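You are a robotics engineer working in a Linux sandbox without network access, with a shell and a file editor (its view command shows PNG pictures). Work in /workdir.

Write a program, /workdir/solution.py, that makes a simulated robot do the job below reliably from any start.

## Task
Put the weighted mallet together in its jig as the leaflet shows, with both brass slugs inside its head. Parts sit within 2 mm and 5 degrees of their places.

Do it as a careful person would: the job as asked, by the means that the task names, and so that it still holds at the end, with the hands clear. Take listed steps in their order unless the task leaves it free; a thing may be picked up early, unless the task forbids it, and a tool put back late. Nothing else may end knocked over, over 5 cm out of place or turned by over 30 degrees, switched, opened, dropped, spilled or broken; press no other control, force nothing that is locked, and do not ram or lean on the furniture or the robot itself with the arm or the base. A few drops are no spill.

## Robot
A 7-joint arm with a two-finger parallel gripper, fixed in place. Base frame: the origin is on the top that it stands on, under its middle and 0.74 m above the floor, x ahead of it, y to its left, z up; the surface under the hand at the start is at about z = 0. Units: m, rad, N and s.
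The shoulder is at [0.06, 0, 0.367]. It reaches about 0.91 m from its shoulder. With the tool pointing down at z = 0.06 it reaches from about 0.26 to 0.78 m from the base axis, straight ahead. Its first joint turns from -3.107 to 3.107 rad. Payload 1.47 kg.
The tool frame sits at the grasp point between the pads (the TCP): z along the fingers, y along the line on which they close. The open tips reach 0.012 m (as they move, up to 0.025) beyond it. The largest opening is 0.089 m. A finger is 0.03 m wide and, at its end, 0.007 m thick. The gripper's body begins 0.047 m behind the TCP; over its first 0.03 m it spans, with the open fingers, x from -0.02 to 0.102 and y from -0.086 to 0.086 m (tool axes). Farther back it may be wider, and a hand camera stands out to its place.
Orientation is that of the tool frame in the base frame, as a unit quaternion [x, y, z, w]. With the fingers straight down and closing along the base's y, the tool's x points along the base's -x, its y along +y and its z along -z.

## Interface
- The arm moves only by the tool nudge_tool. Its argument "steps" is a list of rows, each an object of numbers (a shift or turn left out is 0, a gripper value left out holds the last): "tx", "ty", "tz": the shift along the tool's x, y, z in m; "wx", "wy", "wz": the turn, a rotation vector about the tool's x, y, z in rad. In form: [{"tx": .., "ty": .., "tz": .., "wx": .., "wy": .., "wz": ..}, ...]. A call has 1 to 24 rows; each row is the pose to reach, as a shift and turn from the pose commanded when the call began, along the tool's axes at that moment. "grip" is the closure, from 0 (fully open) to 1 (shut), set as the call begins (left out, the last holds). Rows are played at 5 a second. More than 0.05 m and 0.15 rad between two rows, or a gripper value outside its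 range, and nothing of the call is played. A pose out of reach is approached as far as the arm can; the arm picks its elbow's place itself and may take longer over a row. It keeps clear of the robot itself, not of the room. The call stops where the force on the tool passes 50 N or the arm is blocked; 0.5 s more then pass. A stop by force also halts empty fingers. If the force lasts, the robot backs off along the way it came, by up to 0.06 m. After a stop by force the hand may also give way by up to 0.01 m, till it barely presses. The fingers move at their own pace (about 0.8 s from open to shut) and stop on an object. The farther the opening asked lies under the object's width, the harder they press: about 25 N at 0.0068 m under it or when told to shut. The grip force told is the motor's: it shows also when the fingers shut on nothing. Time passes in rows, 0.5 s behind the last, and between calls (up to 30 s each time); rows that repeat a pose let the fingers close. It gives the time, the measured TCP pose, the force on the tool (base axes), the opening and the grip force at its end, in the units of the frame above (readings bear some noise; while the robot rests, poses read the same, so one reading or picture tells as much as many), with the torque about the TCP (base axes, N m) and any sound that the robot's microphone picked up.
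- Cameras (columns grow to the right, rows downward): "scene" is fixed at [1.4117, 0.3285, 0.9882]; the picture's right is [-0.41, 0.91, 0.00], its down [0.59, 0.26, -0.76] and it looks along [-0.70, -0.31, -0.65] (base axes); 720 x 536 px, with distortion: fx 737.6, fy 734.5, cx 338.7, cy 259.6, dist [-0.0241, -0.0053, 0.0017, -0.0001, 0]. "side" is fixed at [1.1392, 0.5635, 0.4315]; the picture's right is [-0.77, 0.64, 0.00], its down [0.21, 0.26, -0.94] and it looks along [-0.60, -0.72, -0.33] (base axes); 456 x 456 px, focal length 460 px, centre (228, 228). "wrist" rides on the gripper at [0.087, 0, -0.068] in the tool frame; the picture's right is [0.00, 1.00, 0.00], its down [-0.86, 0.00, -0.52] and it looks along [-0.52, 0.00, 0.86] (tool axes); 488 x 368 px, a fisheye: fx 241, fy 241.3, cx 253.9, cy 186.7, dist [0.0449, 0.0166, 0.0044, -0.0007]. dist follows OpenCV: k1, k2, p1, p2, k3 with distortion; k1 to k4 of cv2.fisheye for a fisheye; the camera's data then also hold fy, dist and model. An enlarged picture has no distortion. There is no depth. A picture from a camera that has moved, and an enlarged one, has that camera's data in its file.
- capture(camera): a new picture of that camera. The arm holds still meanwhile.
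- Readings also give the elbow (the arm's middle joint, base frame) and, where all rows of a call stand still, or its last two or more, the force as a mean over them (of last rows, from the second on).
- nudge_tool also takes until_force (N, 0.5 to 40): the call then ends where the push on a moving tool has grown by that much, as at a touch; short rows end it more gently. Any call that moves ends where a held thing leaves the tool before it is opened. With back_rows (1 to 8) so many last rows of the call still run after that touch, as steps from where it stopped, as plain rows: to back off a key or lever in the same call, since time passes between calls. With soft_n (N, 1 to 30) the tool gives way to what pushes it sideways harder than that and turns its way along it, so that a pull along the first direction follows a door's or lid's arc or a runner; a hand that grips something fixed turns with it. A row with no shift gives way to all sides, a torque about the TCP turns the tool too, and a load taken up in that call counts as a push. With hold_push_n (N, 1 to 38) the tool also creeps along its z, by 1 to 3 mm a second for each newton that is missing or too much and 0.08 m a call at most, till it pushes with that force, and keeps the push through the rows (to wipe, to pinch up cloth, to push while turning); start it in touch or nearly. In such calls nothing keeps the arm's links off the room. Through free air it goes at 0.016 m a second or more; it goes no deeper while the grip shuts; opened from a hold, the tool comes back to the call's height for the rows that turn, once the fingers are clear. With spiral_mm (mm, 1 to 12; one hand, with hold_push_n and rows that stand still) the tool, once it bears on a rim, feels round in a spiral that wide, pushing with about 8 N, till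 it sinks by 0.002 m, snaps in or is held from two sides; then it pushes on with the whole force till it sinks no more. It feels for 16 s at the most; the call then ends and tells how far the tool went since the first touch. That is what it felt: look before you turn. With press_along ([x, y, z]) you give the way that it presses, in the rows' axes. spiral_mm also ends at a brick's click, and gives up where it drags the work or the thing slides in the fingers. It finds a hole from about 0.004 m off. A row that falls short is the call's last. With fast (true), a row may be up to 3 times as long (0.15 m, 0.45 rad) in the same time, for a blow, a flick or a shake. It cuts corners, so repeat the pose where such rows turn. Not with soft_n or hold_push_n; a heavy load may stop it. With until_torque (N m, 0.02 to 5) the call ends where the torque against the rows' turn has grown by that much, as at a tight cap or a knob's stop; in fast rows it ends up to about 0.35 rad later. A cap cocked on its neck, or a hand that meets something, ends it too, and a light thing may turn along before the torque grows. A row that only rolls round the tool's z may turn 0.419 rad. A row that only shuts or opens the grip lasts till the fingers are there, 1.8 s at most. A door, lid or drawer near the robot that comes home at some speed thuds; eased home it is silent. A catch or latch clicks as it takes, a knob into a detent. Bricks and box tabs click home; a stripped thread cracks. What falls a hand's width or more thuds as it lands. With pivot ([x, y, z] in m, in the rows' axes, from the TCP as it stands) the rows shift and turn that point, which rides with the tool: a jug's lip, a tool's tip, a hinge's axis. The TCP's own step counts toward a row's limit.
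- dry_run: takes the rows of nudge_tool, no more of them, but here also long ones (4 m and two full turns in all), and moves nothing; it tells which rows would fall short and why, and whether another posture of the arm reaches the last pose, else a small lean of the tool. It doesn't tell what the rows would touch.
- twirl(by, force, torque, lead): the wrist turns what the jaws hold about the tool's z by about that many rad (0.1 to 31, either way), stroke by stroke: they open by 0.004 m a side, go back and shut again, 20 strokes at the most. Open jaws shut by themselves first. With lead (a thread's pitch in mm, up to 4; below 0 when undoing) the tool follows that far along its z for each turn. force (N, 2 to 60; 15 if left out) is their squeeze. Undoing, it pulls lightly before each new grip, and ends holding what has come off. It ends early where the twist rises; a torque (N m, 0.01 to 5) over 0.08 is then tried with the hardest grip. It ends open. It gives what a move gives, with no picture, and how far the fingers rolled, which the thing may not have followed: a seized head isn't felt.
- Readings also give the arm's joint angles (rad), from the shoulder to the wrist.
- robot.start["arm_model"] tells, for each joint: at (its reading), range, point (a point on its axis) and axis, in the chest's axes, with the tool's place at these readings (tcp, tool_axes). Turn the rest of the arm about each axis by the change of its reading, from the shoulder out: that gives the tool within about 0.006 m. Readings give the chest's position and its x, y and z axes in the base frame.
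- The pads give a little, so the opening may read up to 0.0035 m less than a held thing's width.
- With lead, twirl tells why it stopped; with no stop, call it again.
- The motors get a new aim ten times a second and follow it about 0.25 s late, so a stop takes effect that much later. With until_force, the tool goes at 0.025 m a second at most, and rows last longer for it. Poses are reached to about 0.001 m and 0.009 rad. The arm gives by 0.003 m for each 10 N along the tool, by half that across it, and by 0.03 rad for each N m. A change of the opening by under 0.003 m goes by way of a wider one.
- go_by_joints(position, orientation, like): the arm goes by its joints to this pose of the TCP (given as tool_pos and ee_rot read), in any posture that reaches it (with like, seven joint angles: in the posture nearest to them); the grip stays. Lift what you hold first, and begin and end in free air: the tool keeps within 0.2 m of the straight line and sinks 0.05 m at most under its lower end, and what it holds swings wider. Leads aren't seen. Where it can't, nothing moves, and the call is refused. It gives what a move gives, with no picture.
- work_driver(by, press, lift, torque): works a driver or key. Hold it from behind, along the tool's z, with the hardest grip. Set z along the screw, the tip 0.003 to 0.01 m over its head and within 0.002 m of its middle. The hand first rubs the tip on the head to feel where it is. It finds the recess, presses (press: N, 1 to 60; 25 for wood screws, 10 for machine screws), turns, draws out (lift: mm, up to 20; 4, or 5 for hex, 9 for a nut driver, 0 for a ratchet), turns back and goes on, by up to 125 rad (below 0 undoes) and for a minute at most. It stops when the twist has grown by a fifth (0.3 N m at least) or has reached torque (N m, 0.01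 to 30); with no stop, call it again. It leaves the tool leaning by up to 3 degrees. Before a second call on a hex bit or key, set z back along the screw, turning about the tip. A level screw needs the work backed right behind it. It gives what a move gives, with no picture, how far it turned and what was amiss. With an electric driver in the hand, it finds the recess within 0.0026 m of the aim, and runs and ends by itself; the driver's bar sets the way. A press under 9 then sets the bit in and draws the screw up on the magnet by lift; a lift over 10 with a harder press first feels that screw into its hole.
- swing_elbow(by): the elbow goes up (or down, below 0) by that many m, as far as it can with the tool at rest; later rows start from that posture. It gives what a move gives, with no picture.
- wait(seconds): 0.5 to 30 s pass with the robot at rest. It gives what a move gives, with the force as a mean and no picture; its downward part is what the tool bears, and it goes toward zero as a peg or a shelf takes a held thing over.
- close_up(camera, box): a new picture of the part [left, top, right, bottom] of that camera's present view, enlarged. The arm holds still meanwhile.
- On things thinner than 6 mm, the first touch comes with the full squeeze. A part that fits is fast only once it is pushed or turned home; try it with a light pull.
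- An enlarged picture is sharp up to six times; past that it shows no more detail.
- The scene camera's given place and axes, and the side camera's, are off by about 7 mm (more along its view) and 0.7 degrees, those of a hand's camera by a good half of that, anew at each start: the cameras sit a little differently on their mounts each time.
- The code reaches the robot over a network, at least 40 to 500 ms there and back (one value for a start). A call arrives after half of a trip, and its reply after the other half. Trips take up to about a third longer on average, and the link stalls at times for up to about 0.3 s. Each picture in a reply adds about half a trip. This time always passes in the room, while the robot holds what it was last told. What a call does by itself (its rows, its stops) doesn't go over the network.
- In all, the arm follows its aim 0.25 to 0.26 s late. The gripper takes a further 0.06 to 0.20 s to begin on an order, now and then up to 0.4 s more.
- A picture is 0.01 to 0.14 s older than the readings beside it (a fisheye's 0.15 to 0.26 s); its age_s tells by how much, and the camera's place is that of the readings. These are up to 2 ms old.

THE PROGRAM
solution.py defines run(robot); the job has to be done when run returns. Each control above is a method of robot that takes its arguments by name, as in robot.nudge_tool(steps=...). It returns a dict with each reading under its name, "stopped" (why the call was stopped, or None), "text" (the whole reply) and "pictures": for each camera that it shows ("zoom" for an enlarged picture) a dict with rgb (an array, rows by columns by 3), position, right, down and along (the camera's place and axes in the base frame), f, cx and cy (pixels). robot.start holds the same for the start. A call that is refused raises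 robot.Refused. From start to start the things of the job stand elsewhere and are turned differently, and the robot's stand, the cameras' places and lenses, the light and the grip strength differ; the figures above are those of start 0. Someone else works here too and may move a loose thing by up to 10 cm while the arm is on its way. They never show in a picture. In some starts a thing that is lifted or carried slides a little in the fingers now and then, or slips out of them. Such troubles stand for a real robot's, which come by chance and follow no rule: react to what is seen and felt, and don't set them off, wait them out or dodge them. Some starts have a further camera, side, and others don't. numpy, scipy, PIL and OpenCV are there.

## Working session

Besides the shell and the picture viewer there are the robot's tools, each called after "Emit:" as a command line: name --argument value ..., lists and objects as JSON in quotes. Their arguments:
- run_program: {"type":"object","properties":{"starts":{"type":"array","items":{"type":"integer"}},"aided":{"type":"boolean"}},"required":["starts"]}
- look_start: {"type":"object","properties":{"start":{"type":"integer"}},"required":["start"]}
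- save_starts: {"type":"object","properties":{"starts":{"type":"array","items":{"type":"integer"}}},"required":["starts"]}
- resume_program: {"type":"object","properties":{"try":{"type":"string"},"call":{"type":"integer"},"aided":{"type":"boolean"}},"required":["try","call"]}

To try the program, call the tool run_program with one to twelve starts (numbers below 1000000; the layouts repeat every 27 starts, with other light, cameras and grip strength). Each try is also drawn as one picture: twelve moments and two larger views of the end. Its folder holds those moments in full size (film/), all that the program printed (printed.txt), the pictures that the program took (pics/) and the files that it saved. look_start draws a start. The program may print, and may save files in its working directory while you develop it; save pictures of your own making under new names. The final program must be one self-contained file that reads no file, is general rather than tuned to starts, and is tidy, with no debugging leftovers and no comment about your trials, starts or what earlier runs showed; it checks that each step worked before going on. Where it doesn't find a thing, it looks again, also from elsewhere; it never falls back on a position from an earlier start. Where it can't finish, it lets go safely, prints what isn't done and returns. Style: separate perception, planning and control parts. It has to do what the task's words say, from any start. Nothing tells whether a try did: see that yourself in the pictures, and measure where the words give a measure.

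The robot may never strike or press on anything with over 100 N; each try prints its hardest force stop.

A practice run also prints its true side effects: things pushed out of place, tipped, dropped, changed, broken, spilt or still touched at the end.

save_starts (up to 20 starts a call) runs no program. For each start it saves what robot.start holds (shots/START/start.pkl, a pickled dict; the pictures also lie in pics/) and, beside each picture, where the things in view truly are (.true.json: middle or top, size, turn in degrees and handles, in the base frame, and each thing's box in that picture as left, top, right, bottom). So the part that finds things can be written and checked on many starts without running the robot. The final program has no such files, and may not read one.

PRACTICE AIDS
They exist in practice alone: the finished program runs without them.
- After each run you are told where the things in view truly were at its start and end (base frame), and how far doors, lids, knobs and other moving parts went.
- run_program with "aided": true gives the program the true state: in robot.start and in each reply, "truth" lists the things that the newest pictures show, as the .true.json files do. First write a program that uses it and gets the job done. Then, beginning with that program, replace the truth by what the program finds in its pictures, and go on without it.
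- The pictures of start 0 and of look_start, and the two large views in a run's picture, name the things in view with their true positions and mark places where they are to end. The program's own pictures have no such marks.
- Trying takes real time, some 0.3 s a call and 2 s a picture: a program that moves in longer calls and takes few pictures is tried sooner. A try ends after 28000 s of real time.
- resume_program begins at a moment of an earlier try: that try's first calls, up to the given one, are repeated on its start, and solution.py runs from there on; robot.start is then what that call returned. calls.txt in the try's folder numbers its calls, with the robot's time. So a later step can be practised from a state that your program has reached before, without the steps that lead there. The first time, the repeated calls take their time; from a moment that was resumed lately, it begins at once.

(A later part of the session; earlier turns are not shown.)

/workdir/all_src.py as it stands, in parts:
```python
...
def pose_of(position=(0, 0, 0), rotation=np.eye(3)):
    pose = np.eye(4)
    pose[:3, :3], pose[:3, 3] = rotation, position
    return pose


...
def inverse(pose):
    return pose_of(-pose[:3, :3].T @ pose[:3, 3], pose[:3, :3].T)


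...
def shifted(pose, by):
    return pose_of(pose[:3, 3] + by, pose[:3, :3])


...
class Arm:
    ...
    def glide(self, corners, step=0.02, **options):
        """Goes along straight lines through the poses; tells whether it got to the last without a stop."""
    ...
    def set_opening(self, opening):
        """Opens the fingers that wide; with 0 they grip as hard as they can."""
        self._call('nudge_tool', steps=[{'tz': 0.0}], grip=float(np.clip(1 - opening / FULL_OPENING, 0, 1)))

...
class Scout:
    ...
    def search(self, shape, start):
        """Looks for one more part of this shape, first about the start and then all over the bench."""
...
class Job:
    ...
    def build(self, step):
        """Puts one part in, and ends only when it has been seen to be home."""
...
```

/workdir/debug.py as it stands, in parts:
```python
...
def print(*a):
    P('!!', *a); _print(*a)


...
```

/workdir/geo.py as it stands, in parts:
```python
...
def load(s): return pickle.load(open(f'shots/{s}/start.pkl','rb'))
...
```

View /workdir/v/tv.png

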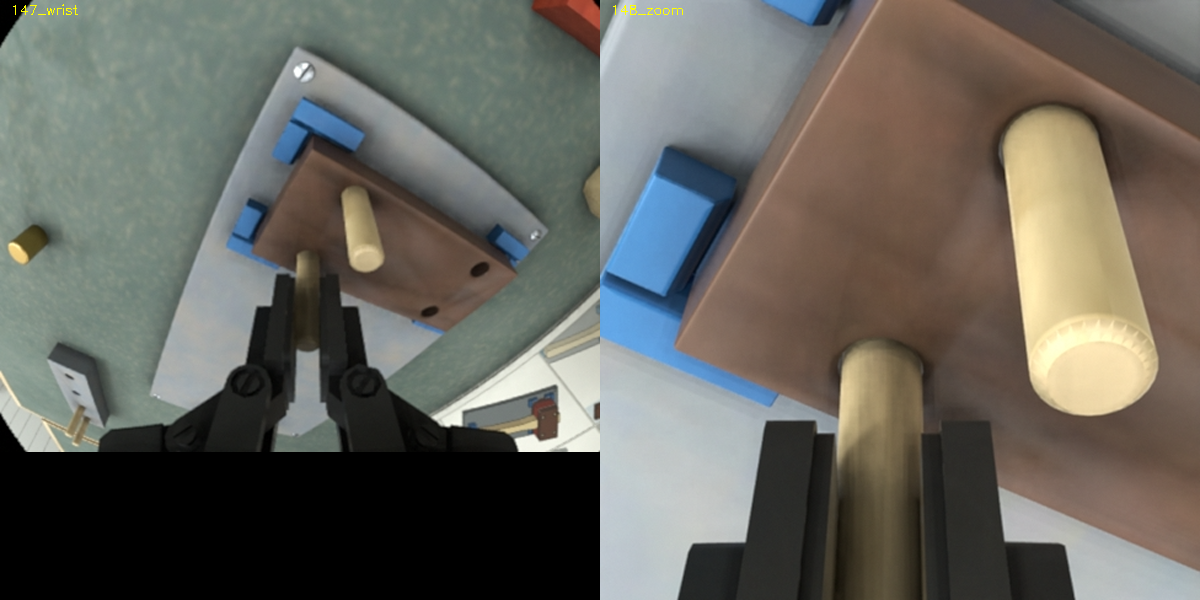

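Emit:
resume_program --try "036_start83" --call 108 --aided true

```text
start 83: the program ran to its end; ended at 134 s after 2 calls; force stops 0; side effects: ml dowel1 is still touched; picture: runs/038_start83/film.png
truly, at the start (base frame, m): mallet cheek middle [0.733, -0.176, 0.008], turned -33.0 degrees; mallet cheek middle [0.778, -0.356, 0.008], turned 18.0 degrees; mallet core middle [0.737, -0.456, 0.012], turned 151.0 degrees; brass slug middle [0.585, 0.015, 0.012], turned 79.0 degrees; mallet core middle [0.633, -0.333, 0.012], turned 61.0 degrees; brass slug middle [0.233, 0.272, 0.012], turned 13.0 degrees; maple dowel middle [0.448, 0.11, 0.033], turned 141.0 degrees; maple dowel middle [0.415, 0.136, 0.033], turned 141.0 degrees; maple dowel middle [0.383, 0.162, 0.033], turned 141.0 degrees; maple dowel middle [0.35, 0.189, 0.033], turned 141.0 degrees; mallet handle middle [0.591, -0.466, 0.012], turned 124.0 degrees; dowel rack middle [0.399, 0.149, 0.011], turned 141.0 degrees; mallet leaflet middle [0.247, -0.355, 0.133], turned 135.0 degrees
truly, at the end (base frame, m): mallet cheek middle [0.526, -0.208, 0.02], turned -45.0 degrees; mallet cheek middle [0.778, -0.356, 0.008], turned 18.0 degrees; mallet core middle [0.737, -0.456, 0.012], turned 151.0 degrees; brass slug middle [0.585, 0.015, 0.012], turned 79.0 degrees; mallet core middle [0.633, -0.333, 0.012], turned 61.0 degrees; brass slug middle [0.233, 0.272, 0.012], turned 13.0 degrees; maple dowel middle [0.567, -0.194, 0.04], turned 106.0 degrees; maple dowel middle [0.542, -0.168, 0.062], turned 105.0 degrees; maple dowel middle [0.383, 0.162, 0.033], turned 141.0 degrees; maple dowel middle [0.35, 0.189, 0.033], turned 141.0 degrees; mallet handle middle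 [0.591, -0.466, 0.012], turned 124.0 degrees; mallet leaflet middle [0.247, -0.355, 0.133], turned 135.0 degrees; dowel rack middle [0.399, 0.149, 0.011], turned 141.0 degrees
time: 133.6
tool_pos: [0.5411, -0.1674, 0.0937]
ee_rot: [0.991, -0.131, 0.001, 0.0]
ft_force: [0.3, -0.7, -0.6]
torque: [-0.01, 0.01, 0.0]
gripper_width: 0.0099
grip_force: 27.4
joint angles: [-0.326, 0.52, -0.009, 2.086, 0.01, 0.534, -0.079]
elbow: [0.2421, -0.0614, 0.5954]
joints allow a turn about the tool's z of: [3.84, -3.665]
chest position: [-0.0, 0.0001, 0.367]
chest axes: [[1.0, 0.0, 0.0], [0.0, 1.0, 0.0], [0.0, 0.0, 1.0]]
[{'name': 'mallet cheek', 'centre': [0.526, -0.208, 0.02], 'size': [0.056, 0.125, 0.016], 'yaw': -45.0, 'tilt': 0, 'foot_top_z': [0.012, 0.028]}, {'name': 'mallet cheek', 'centre': [0.778, -0.356, 0.008], 'size': [0.056, 0.125, 0.016], 'yaw': 18.0, 'tilt': 0, 'foot_top_z': [0.0, 0.016]}, {'name': 'mallet core', 'centre': [0.737, -0.456, 0.012], 'size': [0.056, 0.048, 0.024], 'yaw': 151.0, 'tilt': 0, 'foot_top_z': [0.0, 0.024]}, {'name': 'brass slug', 'centre': [0.585, 0.015, 0.012], 'size': [0.018, 0.018, 0.023], 'yaw': 79.0, 'tilt': 0, 'foot_top_z': [0.0, 0.023]}, {'name': 'mallet core', 'centre': [0.633, -0.333, 0.012], 'size': [0.056, 0.048, 0.024], 'yaw': 61.0, 'tilt': 0, 'foot_top_z': [0.0, 0.024]}, {'name': 'brass slug', 'centre': [0.233, 0.272, 0.012], 'size': [0.018, 0.018, 0.023], 'yaw': 13.0, 'tilt': 0, 'foot_top_z': [0.0, 0.023]}, {'name': 'maple dowel', 'centre': [0.567, -0.194, 0.04], 'size': [0.01, 0.01, 0.056], 'yaw': 106.0, 'tilt': 0, 'foot_top_z': [0.012, 0.068]}, {'name': 'maple dowel', 'centre': [0.542, -0.168, 0.062], 'size': [0.01, 0.01, 0.056], 'yaw': 105.0, 'tilt': 0, 'foot_top_z': [0.034, 0.09]}, {'name': 'maple dowel', 'centre': [0.383, 0.162, 0.033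], 'size': [0.01, 0.01, 0.056], 'yaw': 141.0, 'tilt': 0, 'foot_top_z': [0.005, 0.061]}, {'name': 'maple dowel', 'centre': [0.35, 0.189, 0.033], 'size': [0.01, 0.01, 0.056], 'yaw': 141.0, 'tilt': 0, 'foot_top_z': [0.005, 0.061]}, {'name': 'mallet handle', 'centre': [0.591, -0.466, 0.012], 'size': [0.287, 0.038, 0.024], 'yaw': 124.0, 'tilt': 0, 'foot_top_z': [0.0, 0.024]}, {'name': 'mallet leaflet', 'centre': [0.247, -0.355, 0.133], 'size': [0.42, 0.193, 0.265], 'yaw': 135.0, 'tilt': 0, 'foot_top_z': [0.0, 0.265]}, {'name': 'dowel rack', 'centre': [0.399, 0.149, 0.011], 'size': [0.17, 0.044, 0.022], 'yaw': 141.0, 'tilt': 0, 'foot_top_z': [0.0, 0.022]}]
```

```bash
cd /workdir; cat > t_dow.py <<'EOF'
import glob,re,sys,collections
for shape in ('dowel','core','cheek','slug','handle'):
    cnt=collections.Counter()
    for d in sorted(glob.glob('runs/03[456]_*')):
        L=open(d+'/dbg.txt').read().split('\n')
        cur=None
        for l in L:
            if ' take ' in l and 'True' in l:
                cur=[l.split()[3],[]]
            elif cur and 'stop nudge' in l:
                m=re.search(r'row (\d+)',l); cur[1].append(m.group(1) if m else '?')
            elif cur and ('release' in l or 'left the' in l):
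                if cur[0]==shape:
                    cnt[len(cur[1])]+=1
                    if len(cur[1])>(0 if shape=='dowel' else 1): print(d,shape,cur[1],l[:80])
                cur=None
    print(shape,cnt)
EOF
python3 t_dow.py
```

```text
runs/034_start36 dowel ['9'] [94 147s]   release at [-19.  -38.4  39.1] F [-2.7  1.9  4.8]
runs/034_start36 dowel ['8'] [120 188s]   release at [ 18.1 -37.9  40. ] F [-2.2  2.8  1.4]
runs/034_start36 dowel ['8'] [168 267s]   release at [16.7 38.  39.9] F [-1.   0.1  2. ]
runs/034_start55 dowel ['10'] [114 191s]   release at [ 18.2 -38.4  40. ] F [-0.2 -0.4  0.9]
runs/034_start55 dowel ['10'] [178 312s]   release at [-20.3  38.   39.6] F [ 2.3 -1.   2.3]
runs/034_start55 dowel ['11'] [213 370s]   release at [16.8 37.8 41.3] F [ 0.8 -1.7  4.1]
runs/034_start61 dowel ['8', '8', '8'] [156 208s]   release at [ 17.9 -39.9  39.7] F [-3.9 -1.5  4.5]
runs/034_start62 dowel ['8'] [116 156s]   release at [ 18.3 -39.5  39.9] F [-1.4 -0.5  2.9]
runs/034_start62 dowel ['9', '9', '10'] [150 203s]   release at [-18.7  38.   39.9] F [ 0.  -1.3  1.7]
runs/034_start62 dowel ['9'] [176 241s]   release at [17.5 39.1 39.5] F [-1.3  1.7  3.5]
runs/034_start66 dowel ['7'] [96 152s]   release at [-18.2 -37.3  39.9] F [-3.9 -1.4  6.4]
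runs/034_start66 dowel ['9'] [144 234s]   release at [-19.4  38.6  39.8] F [0.2 0.  0.7]
runs/035_start58 dowel ['9'] [146 235s]   release at [-18.7  38.9  39.7] F [-0.3  0.6  2.6]
runs/035_start60 dowel ['8'] [115 167s]   release at [ 17.2 -39.6  40.4] F [-0.1 -0.4  1.8]
runs/035_start60 dowel ['9'] [141 206s]   release at [-19.5  39.5  40.1] F [-3.5 -1.7  5.9]
runs/035_start73 dowel ['8'] [168 252s]   release at [18.  38.3 39.6] F [0.2 0.4 2.5]
runs/035_start92 dowel ['9'] [141 176s]   release at [-17.7  39.   40. ] F [ 0.2 -0.9  3.2]
runs/036_start120 dowel ['8'] [99 135s]   release at [-19.  -39.1  39.7] F [ 0.7 -0.3  2.4]
runs/036_start83 dowel ['11', '11', '12'] [129 170s]   release at [ 18.  -40.2  39.8] F [-1.1  0.7  3.5]
runs/036_start94 dowel ['9', '9'] [96 134s]   release at [-19.1 -37.3  40.2] F [-3.   1.1  4.9]
runs/036_start94 dowel ['9', '7'] [126 182s]   release at [ 18.2 -36.9  39.9] F [-2.8  0.8  0.7]
runs/036_start94 dowel ['8'] [152 219s]   release at [-18.   39.   40.4] F [ 1.3  0.3 -0.5]
dowel Counter({0: 125, 1: 17, 3: 3, 2: 2})
runs/034_start66 core ['24', '1', '2', '2'] [195 317s]   release at [ -0.5 -38.7  40.3] F [ 0.8  0.  -1.4]
runs/035_start73 core ['6', '8'] [235 347s]   release at [-0.6 39.  39.5] F [-0.6  1.3  8.8]
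core Counter({0: 61, 1: 11, 4: 1, 2: 1})
runs/035_start67 cheek ['1', '2'] [69 116s]   release at [-0.3  0.1 19.9] F [-0.9  0.2  0.9]
runs/036_start95 cheek ['2', '2'] [447 675s]   release at [ 0.3 -0.5 60.2] F [0.  0.8 1.5]
cheek Counter({0: 57, 1: 16, 2: 2})
slug Counter({0: 74, 1: 7})
runs/034_start14 handle ['11', '3'] [296 480s]   release at [102.   -0.5  39.9] F [-0.9 -0.3  1.9]
runs/034_start16 handle ['10', '4'] [363 522s]   release at [101.9   0.3  40.8] F [ 0.3 -0.4 -1.5]
runs/034_start55 handle ['14', '4'] [350 606s]   release at [101.1   0.2  40.6] F [-1.5  1.6  1.6]
runs/034_start57 handle ['11', '3'] [356 512s]   release at [101.4   0.1  39.9] F [ 0.   0.  -0.5]
runs/034_start62 handle ['12', '12', '4'] [365 544s]   release at [101.3   0.1  40.3] F [-0.2 -0.2 -1.9]
runs/034_start65 handle ['13', '4'] [423 619s]   release at [101.   -0.3  40.9] F [ 1.7 -1.3  3.9]
runs/035_start58 handle ['12', '2', '2'] [296 521s]   release at [101.6   0.3  40.5] F [ 0.   0.7 -0.5]
runs/035_start59 handle ['12', '3'] [281 361s]   release at [101.9   0.2  40. ] F [-0.7 -0.2  0.1]
runs/035_start64 handle ['12', '3'] [326 452s]   release at [101.   -0.2  40.3] F [1.3 1.2 0.1]
runs/035_start67 handle ['13', '3', '3', '2', '2', '1'] [297 541s]   release at [103.9   0.9  40. ] F [-1.1  0.9  2.8]
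runs/035_start69 handle ['13', '3'] [437 698s]   release at [101.4  -0.3  40.1] F [ 0.8 -0.8 -2.1]
runs/035_start71 handle ['12', '3', '3', '2', '2'] [282 533s]   release at [101.9  -0.6  41.6] F [-0.3  1.   1.5]
runs/035_start92 handle ['12', '13', '3'] [303 427s]   release at [102.1  -0.1  40.5] F [ 0.6 -0.1 -0.9]
runs/036_start120 handle ['14', '2'] [312 461s]   release at [101.1  -0.3  40. ] F [0.7 0.1 0. ]
runs/036_start81 handle ['12', '3'] [314 544s]   release at [101.4  -0.3  40.5] F [-0.4 -0.3 -1.5]
runs/036_start82 handle ['14', '3'] [276 370s]   release at [101.8  -0.2  40.3] F [ 0.4  0.  -2.2]
runs/036_start83 handle ['13', '3'] [361 479s]   release at [102.3   0.1  40.1] F [0.4 0.8 2.4]
runs/036_start84 handle ['12', '13', '3'] [322 521s]   release at [101.7  -0.3  40.2] F [-0.3 -0.9 -0.1]
runs/036_start85 handle ['2', '3'] [301 477s]   release at [101.4  -0.4  40.3] F [ 0.3  1.1 -0.2]
runs/036_start88 handle ['2', '2'] [306 545s]   release at [101.6   0.4  40.2] F [-0.2 -0.9  0.6]
handle Counter({0: 15, 2: 14, 1: 5, 3: 4, 6: 1, 5: 1})
```

```bash
cd /workdir; cat > solution.py <<'EOF'
def run(robot):
    r = robot.start
    print(r['tool_pos'], r['ft_force'], r['torque'], r['stopped'])
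    r = robot.close_up(camera='wrist', box=[190,130,320,260])
    print([(t['name'], t['centre'], t['tilt']) for t in r['truth'] if 'dowel' in t['name'] or 'cheek' in t['name']])
EOF
```

```text
(no output)
```

Emit:
resume_program --try "036_start83" --call 109 --aided true

```text
start 83: the program ran to its end; ended at 137 s after 1 calls; force stops 0; side effects: ml dowel1 is still touched; picture: runs/039_start83/film.png
truly, at the start (base frame, m): mallet cheek middle [0.733, -0.176, 0.008], turned -33.0 degrees; mallet cheek middle [0.778, -0.356, 0.008], turned 18.0 degrees; mallet core middle [0.737, -0.456, 0.012], turned 151.0 degrees; brass slug middle [0.585, 0.015, 0.012], turned 79.0 degrees; mallet core middle [0.633, -0.333, 0.012], turned 61.0 degrees; brass slug middle [0.233, 0.272, 0.012], turned 13.0 degrees; maple dowel middle [0.448, 0.11, 0.033], turned 141.0 degrees; maple dowel middle [0.415, 0.136, 0.033], turned 141.0 degrees; maple dowel middle [0.383, 0.162, 0.033], turned 141.0 degrees; maple dowel middle [0.35, 0.189, 0.033], turned 141.0 degrees; mallet handle middle [0.591, -0.466, 0.012], turned 124.0 degrees; dowel rack middle [0.399, 0.149, 0.011], turned 141.0 degrees; mallet leaflet middle [0.247, -0.355, 0.133], turned 135.0 degrees
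truly, at the end (base frame, m): mallet cheek middle [0.526, -0.209, 0.02], turned -45.0 degrees; mallet cheek middle [0.778, -0.356, 0.008], turned 18.0 degrees; mallet core middle [0.737, -0.456, 0.012], turned 151.0 degrees; brass slug middle [0.585, 0.015, 0.012], turned 79.0 degrees; mallet core middle [0.633, -0.333, 0.012], turned 61.0 degrees; brass slug middle [0.233, 0.272, 0.012], turned 13.0 degrees; maple dowel middle [0.567, -0.194, 0.04], turned 105.0 degrees; maple dowel middle [0.541, -0.169, 0.041], turned 106.0 degrees; maple dowel middle [0.383, 0.162, 0.033], turned 141.0 degrees; maple dowel middle [0.35, 0.189, 0.033], turned 141.0 degrees; mallet handle middle [0.591, -0.466, 0.012], turned 124.0 degrees; mallet leaflet middle [0.247, -0.355, 0.133], turned 135.0 degrees; dowel rack middle [0.399, 0.149, 0.011], turned 141.0 degrees
[0.5408, -0.1686, 0.0717] [0.9, -0.3, -0.7] [0.02, -0.03, 0.0] None
[('mallet cheek', [0.526, -0.209, 0.02], 0), ('mallet cheek', [0.778, -0.356, 0.008], 0), ('maple dowel', [0.567, -0.194, 0.04], 0), ('maple dowel', [0.541, -0.169, 0.041], 2), ('maple dowel', [0.383, 0.162, 0.033], 0), ('maple dowel', [0.35, 0.189, 0.033], 0), ('dowel rack', [0.399, 0.149, 0.011], 0)]
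```

```bash
cd /workdir; cat build.sh; cat > exp_dowel.py <<'EOF'

def run(robot):
    np.set_printoptions(precision=1, suppress=True)
    arm = Arm(robot)
    def truth():
        r = robot.close_up(camera='wrist', box=[190,130,320,260])
        d = min((t for t in r['truth'] if t['name'] == 'maple dowel'), key=lambda t: np.linalg.norm(t['centre'] - arm.pose[:3, 3]))
        c = [t for t in r['truth'] if t['name'] == 'mallet cheek'][0]
        return d['centre'][2], d['tilt'], c['tilt']
    top = shifted(arm.pose, (-0.001, 0, 0))
    arm.glide([top]); arm.glide([top])
    ref = shifted(top, -Z * 0.022)
    arm.glide([shifted(ref, -Z * 0.0012)], 0.002, until_force=14)
    ref = arm.pose.copy(); ref[2, 3] = top[2, 3] - 0.022
    for d in OFFSETS:
        arm.set_opening(0.018); arm.glide([ref]); arm.glide([ref]); arm.set_opening(0)
        at = arm.pose.copy()
        t0 = truth()
        arm.glide([shifted(at, Z * 0.022)], 0.004)
        home = at @ pose_of((d[0] * 1e-3, d[1] * 1e-3, 0))
        arm.glide([shifted(home, Z * 0.022)]); arm.glide([shifted(home, Z * 0.022)])
        real = (inverse(at) @ arm.pose)[:2, 3] * 1e3
        try:
            method(arm, home)
        except Trouble as e:
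            print('trouble', e)
        end = (inverse(at) @ arm.pose)[:3, 3] * 1e3
        print(d, t0, 'start', real, 'end', end, 'rot %.1f' % (gap(at, arm.pose)[1] / DEG), (arm.stopped or '')[:18], arm.force, truth())
        if end[2] < -8:
            arm.glide([shifted(home, Z * 0.022)], 0.004)
            arm.glide([shifted(at, Z * 0.022)]); arm.glide([shifted(at, Z * 0.022)])
            ok = arm.glide([shifted(at, -Z * 0.0012)], 0.002, until_force=14)
            if arm.pose[2, 3] > at[2, 3] + 0.008:
                print('lost'); return
EOF
mk(){ ./build.sh final >/dev/null; sed -i '/^def run(robot):/,$d' solution.py; cat exp_dowel.py >> solution.py; cat >> solution.py; }
mk <<'EOF'
OFFSETS=[(1,0),(-1,0),(0,1),(1.5,0),(-1.5,0),(0,1.5),(2,0),(-2,0),(0,-2),(2.5,0),(-2.5,0)]
def method(arm, home):
    arm.glide([shifted(home, -Z * 0.0012)], 0.002, until_force=14, soft_n=1.5)
EOF
```

```text
#!/bin/bash
# build.sh [final]
cd /workdir; python3 - "$1" <<'P'
import glob, sys
s = '\n\n\n'.join(open(f).read().strip('\n') for f in sorted(glob.glob('src/*.py'))) + '\n'
if sys.argv[1] != 'final': s += open('debug.py').read().replace('DROPS = 0.0', 'DROPS = ' + (sys.argv[1] or '0'))
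compile(s, 'solution.py', 'exec'); open('solution.py', 'w').write(s); print(s.count('\n'), 'lines')
P
```

Emit:
resume_program --try "036_start83" --call 108 --aided true

```text
start 83: the program ran to its end; ended at 191 s after 47 calls; force stops 0; side effects: ml dowel1 is still touched; picture: runs/040_start83/film.png
truly, at the start (base frame, m): mallet cheek middle [0.733, -0.176, 0.008], turned -33.0 degrees; mallet cheek middle [0.778, -0.356, 0.008], turned 18.0 degrees; mallet core middle [0.737, -0.456, 0.012], turned 151.0 degrees; brass slug middle [0.585, 0.015, 0.012], turned 79.0 degrees; mallet core middle [0.633, -0.333, 0.012], turned 61.0 degrees; brass slug middle [0.233, 0.272, 0.012], turned 13.0 degrees; maple dowel middle [0.448, 0.11, 0.033], turned 141.0 degrees; maple dowel middle [0.415, 0.136, 0.033], turned 141.0 degrees; maple dowel middle [0.383, 0.162, 0.033], turned 141.0 degrees; maple dowel middle [0.35, 0.189, 0.033], turned 141.0 degrees; mallet handle middle [0.591, -0.466, 0.012], turned 124.0 degrees; dowel rack middle [0.399, 0.149, 0.011], turned 141.0 degrees; mallet leaflet middle [0.247, -0.355, 0.133], turned 135.0 degrees
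truly, at the end (base frame, m): mallet cheek middle [0.527, -0.208, 0.02], turned -45.0 degrees; mallet cheek middle [0.778, -0.356, 0.008], turned 18.0 degrees; mallet core middle [0.737, -0.456, 0.012], turned 151.0 degrees; brass slug middle [0.585, 0.015, 0.012], turned 79.0 degrees; mallet core middle [0.633, -0.333, 0.012], turned 61.0 degrees; brass slug middle [0.233, 0.272, 0.012], turned 13.0 degrees; maple dowel middle [0.567, -0.194, 0.04], turned 101.0 degrees; maple dowel middle [0.543, -0.169, 0.055], turned 105.0 degrees; maple dowel middle [0.383, 0.162, 0.033], turned 141.0 degrees; maple dowel middle [0.35, 0.189, 0.033], turned 141.0 degrees; mallet handle middle [0.591, -0.466, 0.012], turned 124.0 degrees; mallet leaflet middle [0.247, -0.355, 0.133], turned 135.0 degrees; dowel rack middle [0.399, 0.149, 0.011], turned 141.0 degrees
(1, 0) (0.04, 0, 0) start [ 0.8 -0.3] end [ 1.3 -0.   0.2] rot 0.0  [-0.9  0.4  2.8] (0.04, 0, 0)
(-1, 0) (0.04, 0, 0) start [-1.3 -0. ] end [-0.7  0.1 -0.1] rot 0.0  [-0.8  0.4  4.7] (0.04, 0, 0)
(0, 1) (0.04, 0, 0) start [0.7 1.6] end [-0.5  0.7  0.1] rot 0.1  [-0.6 -0.1  2.3] (0.04, 0, 0)
(1.5, 0) (0.04, 0, 0) start [1.8 0.7] end [  3.6   0.  -13.4] rot 0.3 stopped in row 10: [ 0.1  0.5 -1.3] (0.054, 3, 0)
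lost
```

```bash
cd /workdir; cat > mkexp.sh <<'EOF'
./build.sh final >/dev/null; sed -i '/^def run(robot):/,$d' solution.py; cat $1 >> solution.py; cat >> solution.py
EOF
chmod +x mkexp.sh; ./mkexp.sh exp_dowel.py <<'EOF'
OFFSETS=[(1,0),(-1,0),(0,1),(1.5,0),(-1.5,0),(0,1.5),(2,0),(-2,0),(0,-2),(2.5,0),(-2.5,0),(3,0),(-3,0),(1.5,0),(-1.5,0),(2,0),(-2,0)]
def method(arm, home):
    if arm.glide([shifted(home, Z * 0.010)], 0.001, until_force=4):
        arm.glide([shifted(home, -Z * 0.0012)], 0.002, until_force=14)
EOF
```

```text
(no output)
```

Emit:
resume_program --try "036_start83" --call 108 --aided true

```text
start 83: the program ran to its end; ended at 411 s after 218 calls; force stops 0; side effects: ml dowel1 is still touched; picture: runs/041_start83/film.png
truly, at the start (base frame, m): mallet cheek middle [0.733, -0.176, 0.008], turned -33.0 degrees; mallet cheek middle [0.778, -0.356, 0.008], turned 18.0 degrees; mallet core middle [0.737, -0.456, 0.012], turned 151.0 degrees; brass slug middle [0.585, 0.015, 0.012], turned 79.0 degrees; mallet core middle [0.633, -0.333, 0.012], turned 61.0 degrees; brass slug middle [0.233, 0.272, 0.012], turned 13.0 degrees; maple dowel middle [0.448, 0.11, 0.033], turned 141.0 degrees; maple dowel middle [0.415, 0.136, 0.033], turned 141.0 degrees; maple dowel middle [0.383, 0.162, 0.033], turned 141.0 degrees; maple dowel middle [0.35, 0.189, 0.033], turned 141.0 degrees; mallet handle middle [0.591, -0.466, 0.012], turned 124.0 degrees; dowel rack middle [0.399, 0.149, 0.011], turned 141.0 degrees; mallet leaflet middle [0.247, -0.355, 0.133], turned 135.0 degrees
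truly, at the end (base frame, m): mallet cheek middle [0.527, -0.208, 0.02], turned -45.0 degrees; mallet cheek middle [0.778, -0.356, 0.008], turned 18.0 degrees; mallet core middle [0.737, -0.456, 0.012], turned 151.0 degrees; brass slug middle [0.585, 0.015, 0.012], turned 79.0 degrees; mallet core middle [0.633, -0.333, 0.012], turned 61.0 degrees; brass slug middle [0.233, 0.272, 0.012], turned 13.0 degrees; maple dowel middle [0.567, -0.194, 0.04], turned 101.0 degrees; maple dowel middle [0.542, -0.168, 0.055], turned 105.0 degrees; maple dowel middle [0.383, 0.162, 0.033], turned 141.0 degrees; maple dowel middle [0.35, 0.189, 0.033], turned 141.0 degrees; mallet handle middle [0.591, -0.466, 0.012], turned 124.0 degrees; mallet leaflet middle [0.247, -0.355, 0.133], turned 135.0 degrees; dowel rack middle [0.399, 0.149, 0.011], turned 141.0 degrees
(1, 0) (0.04, 0, 0) start [1.6 0.4] end [  0.7   0.1 -13.7] rot 0.1 stopped in row 12: [-0.3 -1.  -0.4] (0.054, 0, 0)
(-1, 0) (0.04, 0, 0) start [-1.2  0.7] end [-0.7  0.1  0.1] rot 0.3  [ 0.3 -1.9  4.1] (0.04, 0, 0)
(0, 1) (0.04, 0, 0) start [0.9 1.3] end [-0.2  0.8 -0. ] rot 0.0  [-0.6 -0.1 -0.3] (0.04, 0, 0)
(1.5, 0) (0.04, 1, 0) start [2.3 0.2] end [  2.1  -0.6 -14.8] rot 0.4 stopped in row 11: [-0.1  0.3 -0.3] (0.055, 1, 0)
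(-1.5, 0) (0.04, 0, 0) start [-1.   0.6] end [ -1.    1.4 -16. ] rot 0.1 stopped in row 7:  [-0.8 -0.8  0.4] (0.056, 0, 0)
(0, 1.5) (0.04, 1, 0) start [0.1 1.8] end [  1.    1.9 -16.1] rot 0.2 stopped in row 10: [-0.4  0.4  0.4] (0.056, 0, 0)
(2, 0) (0.04, 0, 0) start [1.8 1.2] end [  2.9  -0.2 -14.9] rot 0.1 stopped in row 11: [-0.3  0.2 -0.2] (0.055, 0, 0)
(-2, 0) (0.04, 0, 0) start [-1.4 -0.7] end [-1.7  0.8 -0.6] rot 0.3  [ 5.2 -0.8  2.2] (0.041, 3, 0)
(0, -2) (0.04, 0, 0) start [ 1.  -2.1] end [  0.2  -2.6 -15. ] rot 0.2 stopped in row 12: [-0.6 -1.7  0.8] (0.055, 0, 0)
(2.5, 0) (0.04, 0, 0) start [3.1 0.5] end [  2.6  -0.5 -15.9] rot 0.0 stopped in row 8:  [ 0.4  0.  -0.1] (0.056, 0, 0)
(-2.5, 0) (0.04, 0, 0) start [-3.6 -0.4] end [ -1.3   0.5 -14.4] rot 0.1 stopped in row 12: [ 1.5 -0.4  0.8] (0.054, 0, 0)
(3, 0) (0.04, 0, 0) start [ 3.6 -0.2] end [  3.8   0.3 -16.1] rot 0.0 stopped in row 8:  [ 0.3 -0.5  0.3] (0.056, 0, 0)
(-3, 0) (0.04, 1, 0) start [-3.8  0.1] end [ -2.1   0.  -13.1] rot 0.2 stopped in row 12: [ 0.9 -1.2 -0.7] (0.053, 1, 0)
(1.5, 0) (0.04, 0, 0) start [ 0.3 -0.5] end [  1.7  -0.4 -14.4] rot 0.0 stopped in row 12: [-0.2 -0.4  0. ] (0.054, 0, 0)
(-1.5, 0) (0.04, 1, 0) start [-1.7 -0.4] end [ -2.9  -0.3 -16. ] rot 0.0 stopped in row 9:  [-0.4 -0.2  0. ] (0.056, 0, 0)
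(2, 0) (0.04, 0, 0) start [ 3.2 -0.2] end [  2.1   0.2 -15.9] rot 0.0 stopped in row 9:  [-0.2  0.   0. ] (0.056, 0, 0)
lost
```

```bash
cd /workdir; cat > solution.py <<'EOF'
import numpy as np, cv2, pickle
def run(robot):
    log=[]
    def rec(tag, r):
        p = robot.close_up(camera='wrist', box=[190,100,320,230])
        z = p['pictures']['zoom']
        log.append((tag, r['tool_pos'], r['ee_rot'], r['joint angles'], p['tool_pos'], {k: z[k] for k in z}))
    r = robot.nudge_tool(steps=[{'tz': -0.005}]*2); rec('0', r)
    for i in range(8):
        rec('zero', robot.nudge_tool(steps=[{'tz': 0.0}]*2))
    for i in range(8):
        robot.nudge_tool(steps=[{'tz': -0.01}]*2)
        rec('updown', robot.nudge_tool(steps=[{'tz': 0.005}, {'tz': 0.01}, {'tz': 0.01}]))
    for i in range(8):
        s = 0.005 * (-1) ** i
        robot.nudge_tool(steps=[{'tx': s}]*2)
        rec('side', robot.nudge_tool(steps=[{'tx': -s}]*2))
    for i in range(4):
        rec('wait', robot.wait(seconds=1.0))
    pickle.dump(log, open('noise.pkl', 'wb'))
EOF
```

```text
(no output)
```

Emit:
resume_program --try "036_start83" --call 108

```text
start 83: the program crashed; ended at 135 s after 2 calls; force stops 0; side effects: ml dowel1 is still touched; picture: runs/042_start83/film.png
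truly, at the start (base frame, m): mallet cheek middle [0.733, -0.176, 0.008], turned -33.0 degrees; mallet cheek middle [0.778, -0.356, 0.008], turned 18.0 degrees; mallet core middle [0.737, -0.456, 0.012], turned 151.0 degrees; brass slug middle [0.585, 0.015, 0.012], turned 79.0 degrees; mallet core middle [0.633, -0.333, 0.012], turned 61.0 degrees; brass slug middle [0.233, 0.272, 0.012], turned 13.0 degrees; maple dowel middle [0.448, 0.11, 0.033], turned 141.0 degrees; maple dowel middle [0.415, 0.136, 0.033], turned 141.0 degrees; maple dowel middle [0.383, 0.162, 0.033], turned 141.0 degrees; maple dowel middle [0.35, 0.189, 0.033], turned 141.0 degrees; mallet handle middle [0.591, -0.466, 0.012], turned 124.0 degrees; dowel rack middle [0.399, 0.149, 0.011], turned 141.0 degrees; mallet leaflet middle [0.247, -0.355, 0.133], turned 135.0 degrees
truly, at the end (base frame, m): mallet cheek middle [0.526, -0.208, 0.02], turned -45.0 degrees; mallet cheek middle [0.778, -0.356, 0.008], turned 18.0 degrees; mallet core middle [0.737, -0.456, 0.012], turned 151.0 degrees; brass slug middle [0.585, 0.015, 0.012], turned 79.0 degrees; mallet core middle [0.633, -0.333, 0.012], turned 61.0 degrees; brass slug middle [0.233, 0.272, 0.012], turned 13.0 degrees; maple dowel middle [0.567, -0.194, 0.04], turned 106.0 degrees; maple dowel middle [0.541, -0.168, 0.067], turned 105.0 degrees; maple dowel middle [0.383, 0.162, 0.033], turned 141.0 degrees; maple dowel middle [0.35, 0.189, 0.033], turned 141.0 degrees; mallet handle middle [0.591, -0.466, 0.012], turned 124.0 degrees; mallet leaflet middle [0.247, -0.355, 0.133], turned 135.0 degrees; dowel rack middle [0.399, 0.149, 0.011], turned 141.0 degrees
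Traceback (most recent call last):
  File "solution.py", line 8, in run
    r = robot.nudge_tool(steps=[{'tz': -0.005}]*2); rec('0', r)
                                                    ~~~^^^^^^^^
  File "solution.py", line 7, in rec
    log.append((tag, r['tool_pos'], r['ee_rot'], r['joint angles'], p['tool_pos'], {k: z[k] for k in z}))
                                                                    ~^^^^^^^^^^^^
KeyError: 'tool_pos'
```

```bash
cd /workdir; sed -i "s/p\['tool_pos'\]/None/" solution.py
```

```text
(no output)
```

Emit:
resume_program --try "036_start83" --call 108

```text
start 83: the program ran to its end; ended at 186 s after 74 calls; force stops 0; side effects: ml dowel1 is still touched; picture: runs/043_start83/film.png
truly, at the start (base frame, m): mallet cheek middle [0.733, -0.176, 0.008], turned -33.0 degrees; mallet cheek middle [0.778, -0.356, 0.008], turned 18.0 degrees; mallet core middle [0.737, -0.456, 0.012], turned 151.0 degrees; brass slug middle [0.585, 0.015, 0.012], turned 79.0 degrees; mallet core middle [0.633, -0.333, 0.012], turned 61.0 degrees; brass slug middle [0.233, 0.272, 0.012], turned 13.0 degrees; maple dowel middle [0.448, 0.11, 0.033], turned 141.0 degrees; maple dowel middle [0.415, 0.136, 0.033], turned 141.0 degrees; maple dowel middle [0.383, 0.162, 0.033], turned 141.0 degrees; maple dowel middle [0.35, 0.189, 0.033], turned 141.0 degrees; mallet handle middle [0.591, -0.466, 0.012], turned 124.0 degrees; dowel rack middle [0.399, 0.149, 0.011], turned 141.0 degrees; mallet leaflet middle [0.247, -0.355, 0.133], turned 135.0 degrees
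truly, at the end (base frame, m): mallet cheek middle [0.526, -0.208, 0.02], turned -45.0 degrees; mallet cheek middle [0.778, -0.356, 0.008], turned 18.0 degrees; mallet core middle [0.737, -0.456, 0.012], turned 151.0 degrees; brass slug middle [0.585, 0.015, 0.012], turned 79.0 degrees; mallet core middle [0.633, -0.333, 0.012], turned 61.0 degrees; brass slug middle [0.233, 0.272, 0.012], turned 13.0 degrees; maple dowel middle [0.567, -0.194, 0.04], turned 106.0 degrees; maple dowel middle [0.541, -0.17, 0.067], turned 105.0 degrees; maple dowel middle [0.383, 0.162, 0.033], turned 141.0 degrees; maple dowel middle [0.35, 0.189, 0.033], turned 141.0 degrees; mallet handle middle [0.591, -0.466, 0.012], turned 124.0 degrees; mallet leaflet middle [0.247, -0.355, 0.133], turned 135.0 degrees; dowel rack middle [0.399, 0.149, 0.011], turned 141.0 degrees
```

```bash
cd /workdir; cat > t_noise.py <<'EOF'
import pickle, numpy as np, cv2
from scipy.spatial.transform import Rotation as R
np.set_printoptions(precision=2, suppress=True, linewidth=200)
L=pickle.load(open('runs/043_start83/noise.pkl','rb'))
cv2.imwrite('v/tv.png', L[0][5]['rgb'][:,:,::-1])
g=lambda z: cv2.cvtColor(z['rgb'],cv2.COLOR_RGB2GRAY).astype(np.float32)
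z0=L[0][5]; g0=g(z0)
mask=np.ones_like(g0,np.uint8); mask[260:,120:360]=0
R0=R.from_quat(L[0][2]).as_matrix()
def hit(z,u,v,h=0.028):
    d=np.array(z['along'])+np.array(z['right'])*(u-z['cx'])/z['f']+np.array(z['down'])*(v-z['cy'])/z['f']
    p=np.array(z['position']); return p+d*(h-p[2])/d[2]
for tag,p,q,j,_,z in L:
    W=np.eye(2,3,dtype=np.float32)
    _,W=cv2.findTransformECC(g0,g(z),W,cv2.MOTION_EUCLIDEAN,(3,200,1e-6),mask,5)
    u,v=W@(244,300,1)
    dp=R0.T@(np.array(p)-L[0][1])*1e3
    dc=R0.T@(np.array(z['position'])-z0['position'])*1e3
    # true shift of the scene under the tool: where the fixed point appears in the first camera
    real=-R0.T@(hit(z0,u,v)-hit(z0,244,300))*1e3
    err=R0.T@(hit(z,u,v)-hit(z0,244,300))*1e3
    print('%-7s'%tag,'tool',dp,'rot',(R.from_quat(L[0][2]).inv()*R.from_quat(q)).as_rotvec()*1e3,'cam',dc,'real',real[:2],'camerr',err[:2])
EOF
python3 t_noise.py
```

```text
0       tool [0. 0. 0.] rot [0. 0. 0.] cam [0. 0. 0.] real [0. 0.] camerr [-0. -0.]
zero    tool [0. 0. 0.] rot [0. 0. 0.] cam [0. 0. 0.] real [ 0.14 -0.11] camerr [-0.12  0.11]
zero    tool [0. 0. 0.] rot [0. 0. 0.] cam [0. 0. 0.] real [ 0.15 -0.11] camerr [-0.12  0.1 ]
zero    tool [0. 0. 0.] rot [0. 0. 0.] cam [0. 0. 0.] real [ 0.14 -0.11] camerr [-0.12  0.11]
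zero    tool [0. 0. 0.] rot [0. 0. 0.] cam [0. 0. 0.] real [ 0.15 -0.11] camerr [-0.11  0.1 ]
zero    tool [0. 0. 0.] rot [0. 0. 0.] cam [0. 0. 0.] real [ 0.15 -0.11] camerr [-0.13  0.11]
zero    tool [0. 0. 0.] rot [0. 0. 0.] cam [0. 0. 0.] real [ 0.14 -0.11] camerr [-0.12  0.11]
zero    tool [0. 0. 0.] rot [0. 0. 0.] cam [0. 0. 0.] real [ 0.14 -0.12] camerr [-0.11  0.11]
zero    tool [0. 0. 0.] rot [0. 0. 0.] cam [0. 0. 0.] real [ 0.15 -0.11] camerr [-0.13  0.11]
updown  tool [-0.85 -0.08 -0.7 ] rot [0. 0. 0.] cam [-0.7   0.09 -0.9 ] real [-1.12 -0.24] camerr [-0.12  0.34]
updown  tool [-0.17  0.15 -0.9 ] rot [0. 0. 0.] cam [-0.11  0.34 -1.2 ] real [-0.38 -0.07] camerr [-0.49  0.45]
updown  tool [-0.26  0.17 -0.6 ] rot [0. 0. 0.] cam [ 0.03  0.51 -0.8 ] real [-0.14  0.04] camerr [-0.33  0.49]
updown  tool [-0.98  0.58 -0.1 ] rot [0. 0. 0.] cam [-0.82  0.43 -0.2 ] real [-1.07  0.31] camerr [0.07 0.1 ]
updown  tool [-0.36  0.2  -0.9 ] rot [0. 0. 0.] cam [-0.21  0.37 -1.4 ] real [-0.61  0.21] camerr [-0.4  0.2]
updown  tool [ 0.39 -0.1  -2.1 ] rot [0. 0. 0.] cam [ 0.47  0.19 -2.1 ] real [ 0.29 -0.08] camerr [-1.    0.31]
updown  tool [-0.53 -0.06 -1.3 ] rot [0. 0. 0.] cam [-0.62  0.37 -1.3 ] real [-1.05 -0.02] camerr [-0.33  0.41]
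updown  tool [-0.38  0.1  -1.6 ] rot [0. 0. 0.] cam [-0.31  0.39 -1.6 ] real [-0.66 -0.  ] camerr [-0.55  0.42]
side    tool [-0.18 -0.68 -0.8 ] rot [0. 0. 0.] cam [ 0.11 -0.75 -0.9 ] real [-0.24 -1.15] camerr [-0.2   0.47]
side    tool [ 0.21 -0.37 -0.9 ] rot [0. 0. 0.] cam [ 0.31 -0.39 -1.  ] real [ 0.38 -0.56] camerr [-0.69  0.2 ]
side    tool [ 0.27 -0.17 -0.7 ] rot [0. 0. 0.] cam [ 0.24 -0.27 -0.8 ] real [ 0.41 -0.33] camerr [-0.64  0.09]
side    tool [-0.9   0.87 -0.8 ] rot [0. 0. 0.] cam [-0.58  1.3  -0.8 ] real [-1.21  1.04] camerr [0.14 0.32]
side    tool [ 0.04  0.92 -0.1 ] rot [0. 0. 0.] cam [ 0.31  1.16 -0.2 ] real [0.51 1.11] camerr [-0.35  0.05]
side    tool [-0.33  0.71  0.2 ] rot [0. 0. 0.] cam [-0.15  0.97  0.1 ] real [0.08 0.88] camerr [-0.21  0.12]
side    tool [-0.79  0.94  1.  ] rot [0. 0. 0.] cam [-0.46  1.37  0.7 ] real [-0.29  1.24] camerr [0.19 0.17]
side    tool [0.48 1.01 0.  ] rot [0. 0. 0.] cam [0.63 1.18 0.  ] real [1.07 1.13] camerr [-0.49  0.11]
wait    tool [ 0.48  1.01 -0.1 ] rot [0. 0. 0.] cam [ 0.63  1.18 -0.1 ] real [0.98 1.18] camerr [-0.42  0.04]
wait    tool [ 0.48  1.01 -0.1 ] rot [0. 0. 0.] cam [ 0.65  1.27 -0.1 ] real [0.97 1.2 ] camerr [-0.38  0.12]
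wait    tool [0.48 1.01 0.  ] rot [0. 0. 0.] cam [ 0.65  1.27 -0.1 ] real [0.97 1.2 ] camerr [-0.37  0.12]
wait    tool [0.48 1.01 0.  ] rot [0. 0. 0.] cam [0.65 1.27 0.  ] real [0.96 1.19] camerr [-0.33  0.13]
```

```bash
cd /workdir; python3 - <<'EOF'
s=open('exp_dowel.py').read()
a=s.index("        if end[2] < -8:")
s=s[:a]+'''        for k in range(8):
            if arm.pose[2, 3] < at[2, 3] + 0.008:
                break
            arm.glide([shifted(arm.pose, Z * (at[2, 3] + 0.022 - arm.pose[2, 3]))], 0.004)
            arm.glide([shifted(at, Z * 0.022)]); arm.glide([shifted(at, Z * 0.022)])
            method(arm, at)
        else:
            print('lost'); return
        if k > 1: print('   retries', k)
'''
s=s.replace("print(d, t0, 'start', real, 'end', end, 'rot %.1f' % (gap(at, arm.pose)[1] / DEG), (arm.stopped or '')[:18], arm.force, truth())","print(d, t0[1], end, (arm.stopped or '')[15:17], truth()[1:])")
open('exp_dowel.py','w').write(s)
EOF
./mkexp.sh exp_dowel.py <<'EOF'
OFFSETS=[(1,0),(-1,0),(0,1),(1.5,0),(-1.5,0),(0,1.5),(2,0),(-2,0),(0,-2),(2.5,0),(-2.5,0),(3,0),(-3,0),(1.5,0),(-1.5,0),(2,0),(-2,0),(1,0),(-1,0),(1.5,0),(-1.5,0),(2,0),(-2,0)]
def method(arm, home):
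    if arm.glide([shifted(home, Z * 0.008)], 0.001, until_force=8):
        arm.glide([shifted(home, -Z * 0.0012)], 0.002, until_force=14)
EOF
```

```text
(no output)
```

Emit:
resume_program --try "036_start83" --call 108 --aided true

```text
start 83: the program ran to its end; ended at 564 s after 316 calls; force stops 0; side effects: ml dowel1 is still touched; picture: runs/044_start83/film.png
truly, at the start (base frame, m): mallet cheek middle [0.733, -0.176, 0.008], turned -33.0 degrees; mallet cheek middle [0.778, -0.356, 0.008], turned 18.0 degrees; mallet core middle [0.737, -0.456, 0.012], turned 151.0 degrees; brass slug middle [0.585, 0.015, 0.012], turned 79.0 degrees; mallet core middle [0.633, -0.333, 0.012], turned 61.0 degrees; brass slug middle [0.233, 0.272, 0.012], turned 13.0 degrees; maple dowel middle [0.448, 0.11, 0.033], turned 141.0 degrees; maple dowel middle [0.415, 0.136, 0.033], turned 141.0 degrees; maple dowel middle [0.383, 0.162, 0.033], turned 141.0 degrees; maple dowel middle [0.35, 0.189, 0.033], turned 141.0 degrees; mallet handle middle [0.591, -0.466, 0.012], turned 124.0 degrees; dowel rack middle [0.399, 0.149, 0.011], turned 141.0 degrees; mallet leaflet middle [0.247, -0.355, 0.133], turned 135.0 degrees
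truly, at the end (base frame, m): mallet cheek middle [0.526, -0.208, 0.02], turned -45.0 degrees; mallet cheek middle [0.778, -0.356, 0.008], turned 18.0 degrees; mallet core middle [0.737, -0.456, 0.012], turned 151.0 degrees; brass slug middle [0.585, 0.015, 0.012], turned 79.0 degrees; mallet core middle [0.633, -0.333, 0.012], turned 61.0 degrees; brass slug middle [0.233, 0.272, 0.012], turned 13.0 degrees; maple dowel middle [0.567, -0.194, 0.04], turned 101.0 degrees; maple dowel middle [0.539, -0.168, 0.056], turned 106.0 degrees; maple dowel middle [0.383, 0.162, 0.033], turned 141.0 degrees; maple dowel middle [0.35, 0.189, 0.033], turned 141.0 degrees; mallet handle middle [0.591, -0.466, 0.012], turned 124.0 degrees; mallet leaflet middle [0.247, -0.355, 0.133], turned 135.0 degrees; dowel rack middle [0.399, 0.149, 0.011], turned 141.0 degrees
(1, 0) 0 [1.1 0.6 0.2]  (0, 0)
(-1, 0) 0 [0.3 0.3 0.2]  (0, 0)
(0, 1) 0 [0.5 0.9 0.4]  (1, 0)
(1.5, 0) 1 [  2.   -0.7 -14.4] 12 (1, 0)
(-1.5, 0) 0 [-0.5 -0.1 -0.1]  (1, 0)
(0, 1.5) 0 [0.1 1.1 0.2]  (1, 0)
(2, 0) 0 [  1.5   0.4 -13.8] 14 (0, 0)
(-2, 0) 0 [ -1.4   1.  -15.8] 14 (2, 0)
(0, -2) 0 [ 0.4 -0.9  0.2]  (0, 0)
(2.5, 0) 1 [  4.1   0.4 -15. ] 13 (3, 0)
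(-2.5, 0) 0 [-1.5  0.2 -0.3]  (3, 0)
(3, 0) 0 [  2.8   0.3 -14.9] 13 (2, 0)
(-3, 0) 0 [ -2.3  -0.8 -16. ] 13 (2, 0)
(1.5, 0) 0 [  2.2   0.5 -15.3] 12 (0, 0)
(-1.5, 0) 0 [-0.5 -0.6  0.2]  (1, 1)
(2, 0) 0 [  3.2   1.4 -14.9] 14 (1, 0)
(-2, 0) 0 [-1.7  0.2  0.1]  (2, 0)
(1, 0) 0 [  1.8  -0.3 -14.1] 13 (0, 0)
(-1, 0) 1 [-0.7  0.3 -0.5]  (1, 1)
(1.5, 0) 0 [  1.   -0.1 -13.8] 14 (1, 0)
(-1.5, 0) 0 [-1.4  0.6 -0.1]  (2, 1)
(2, 0) 0 [  3.   -0.9 -15.1] 11 (1, 0)
lost
```

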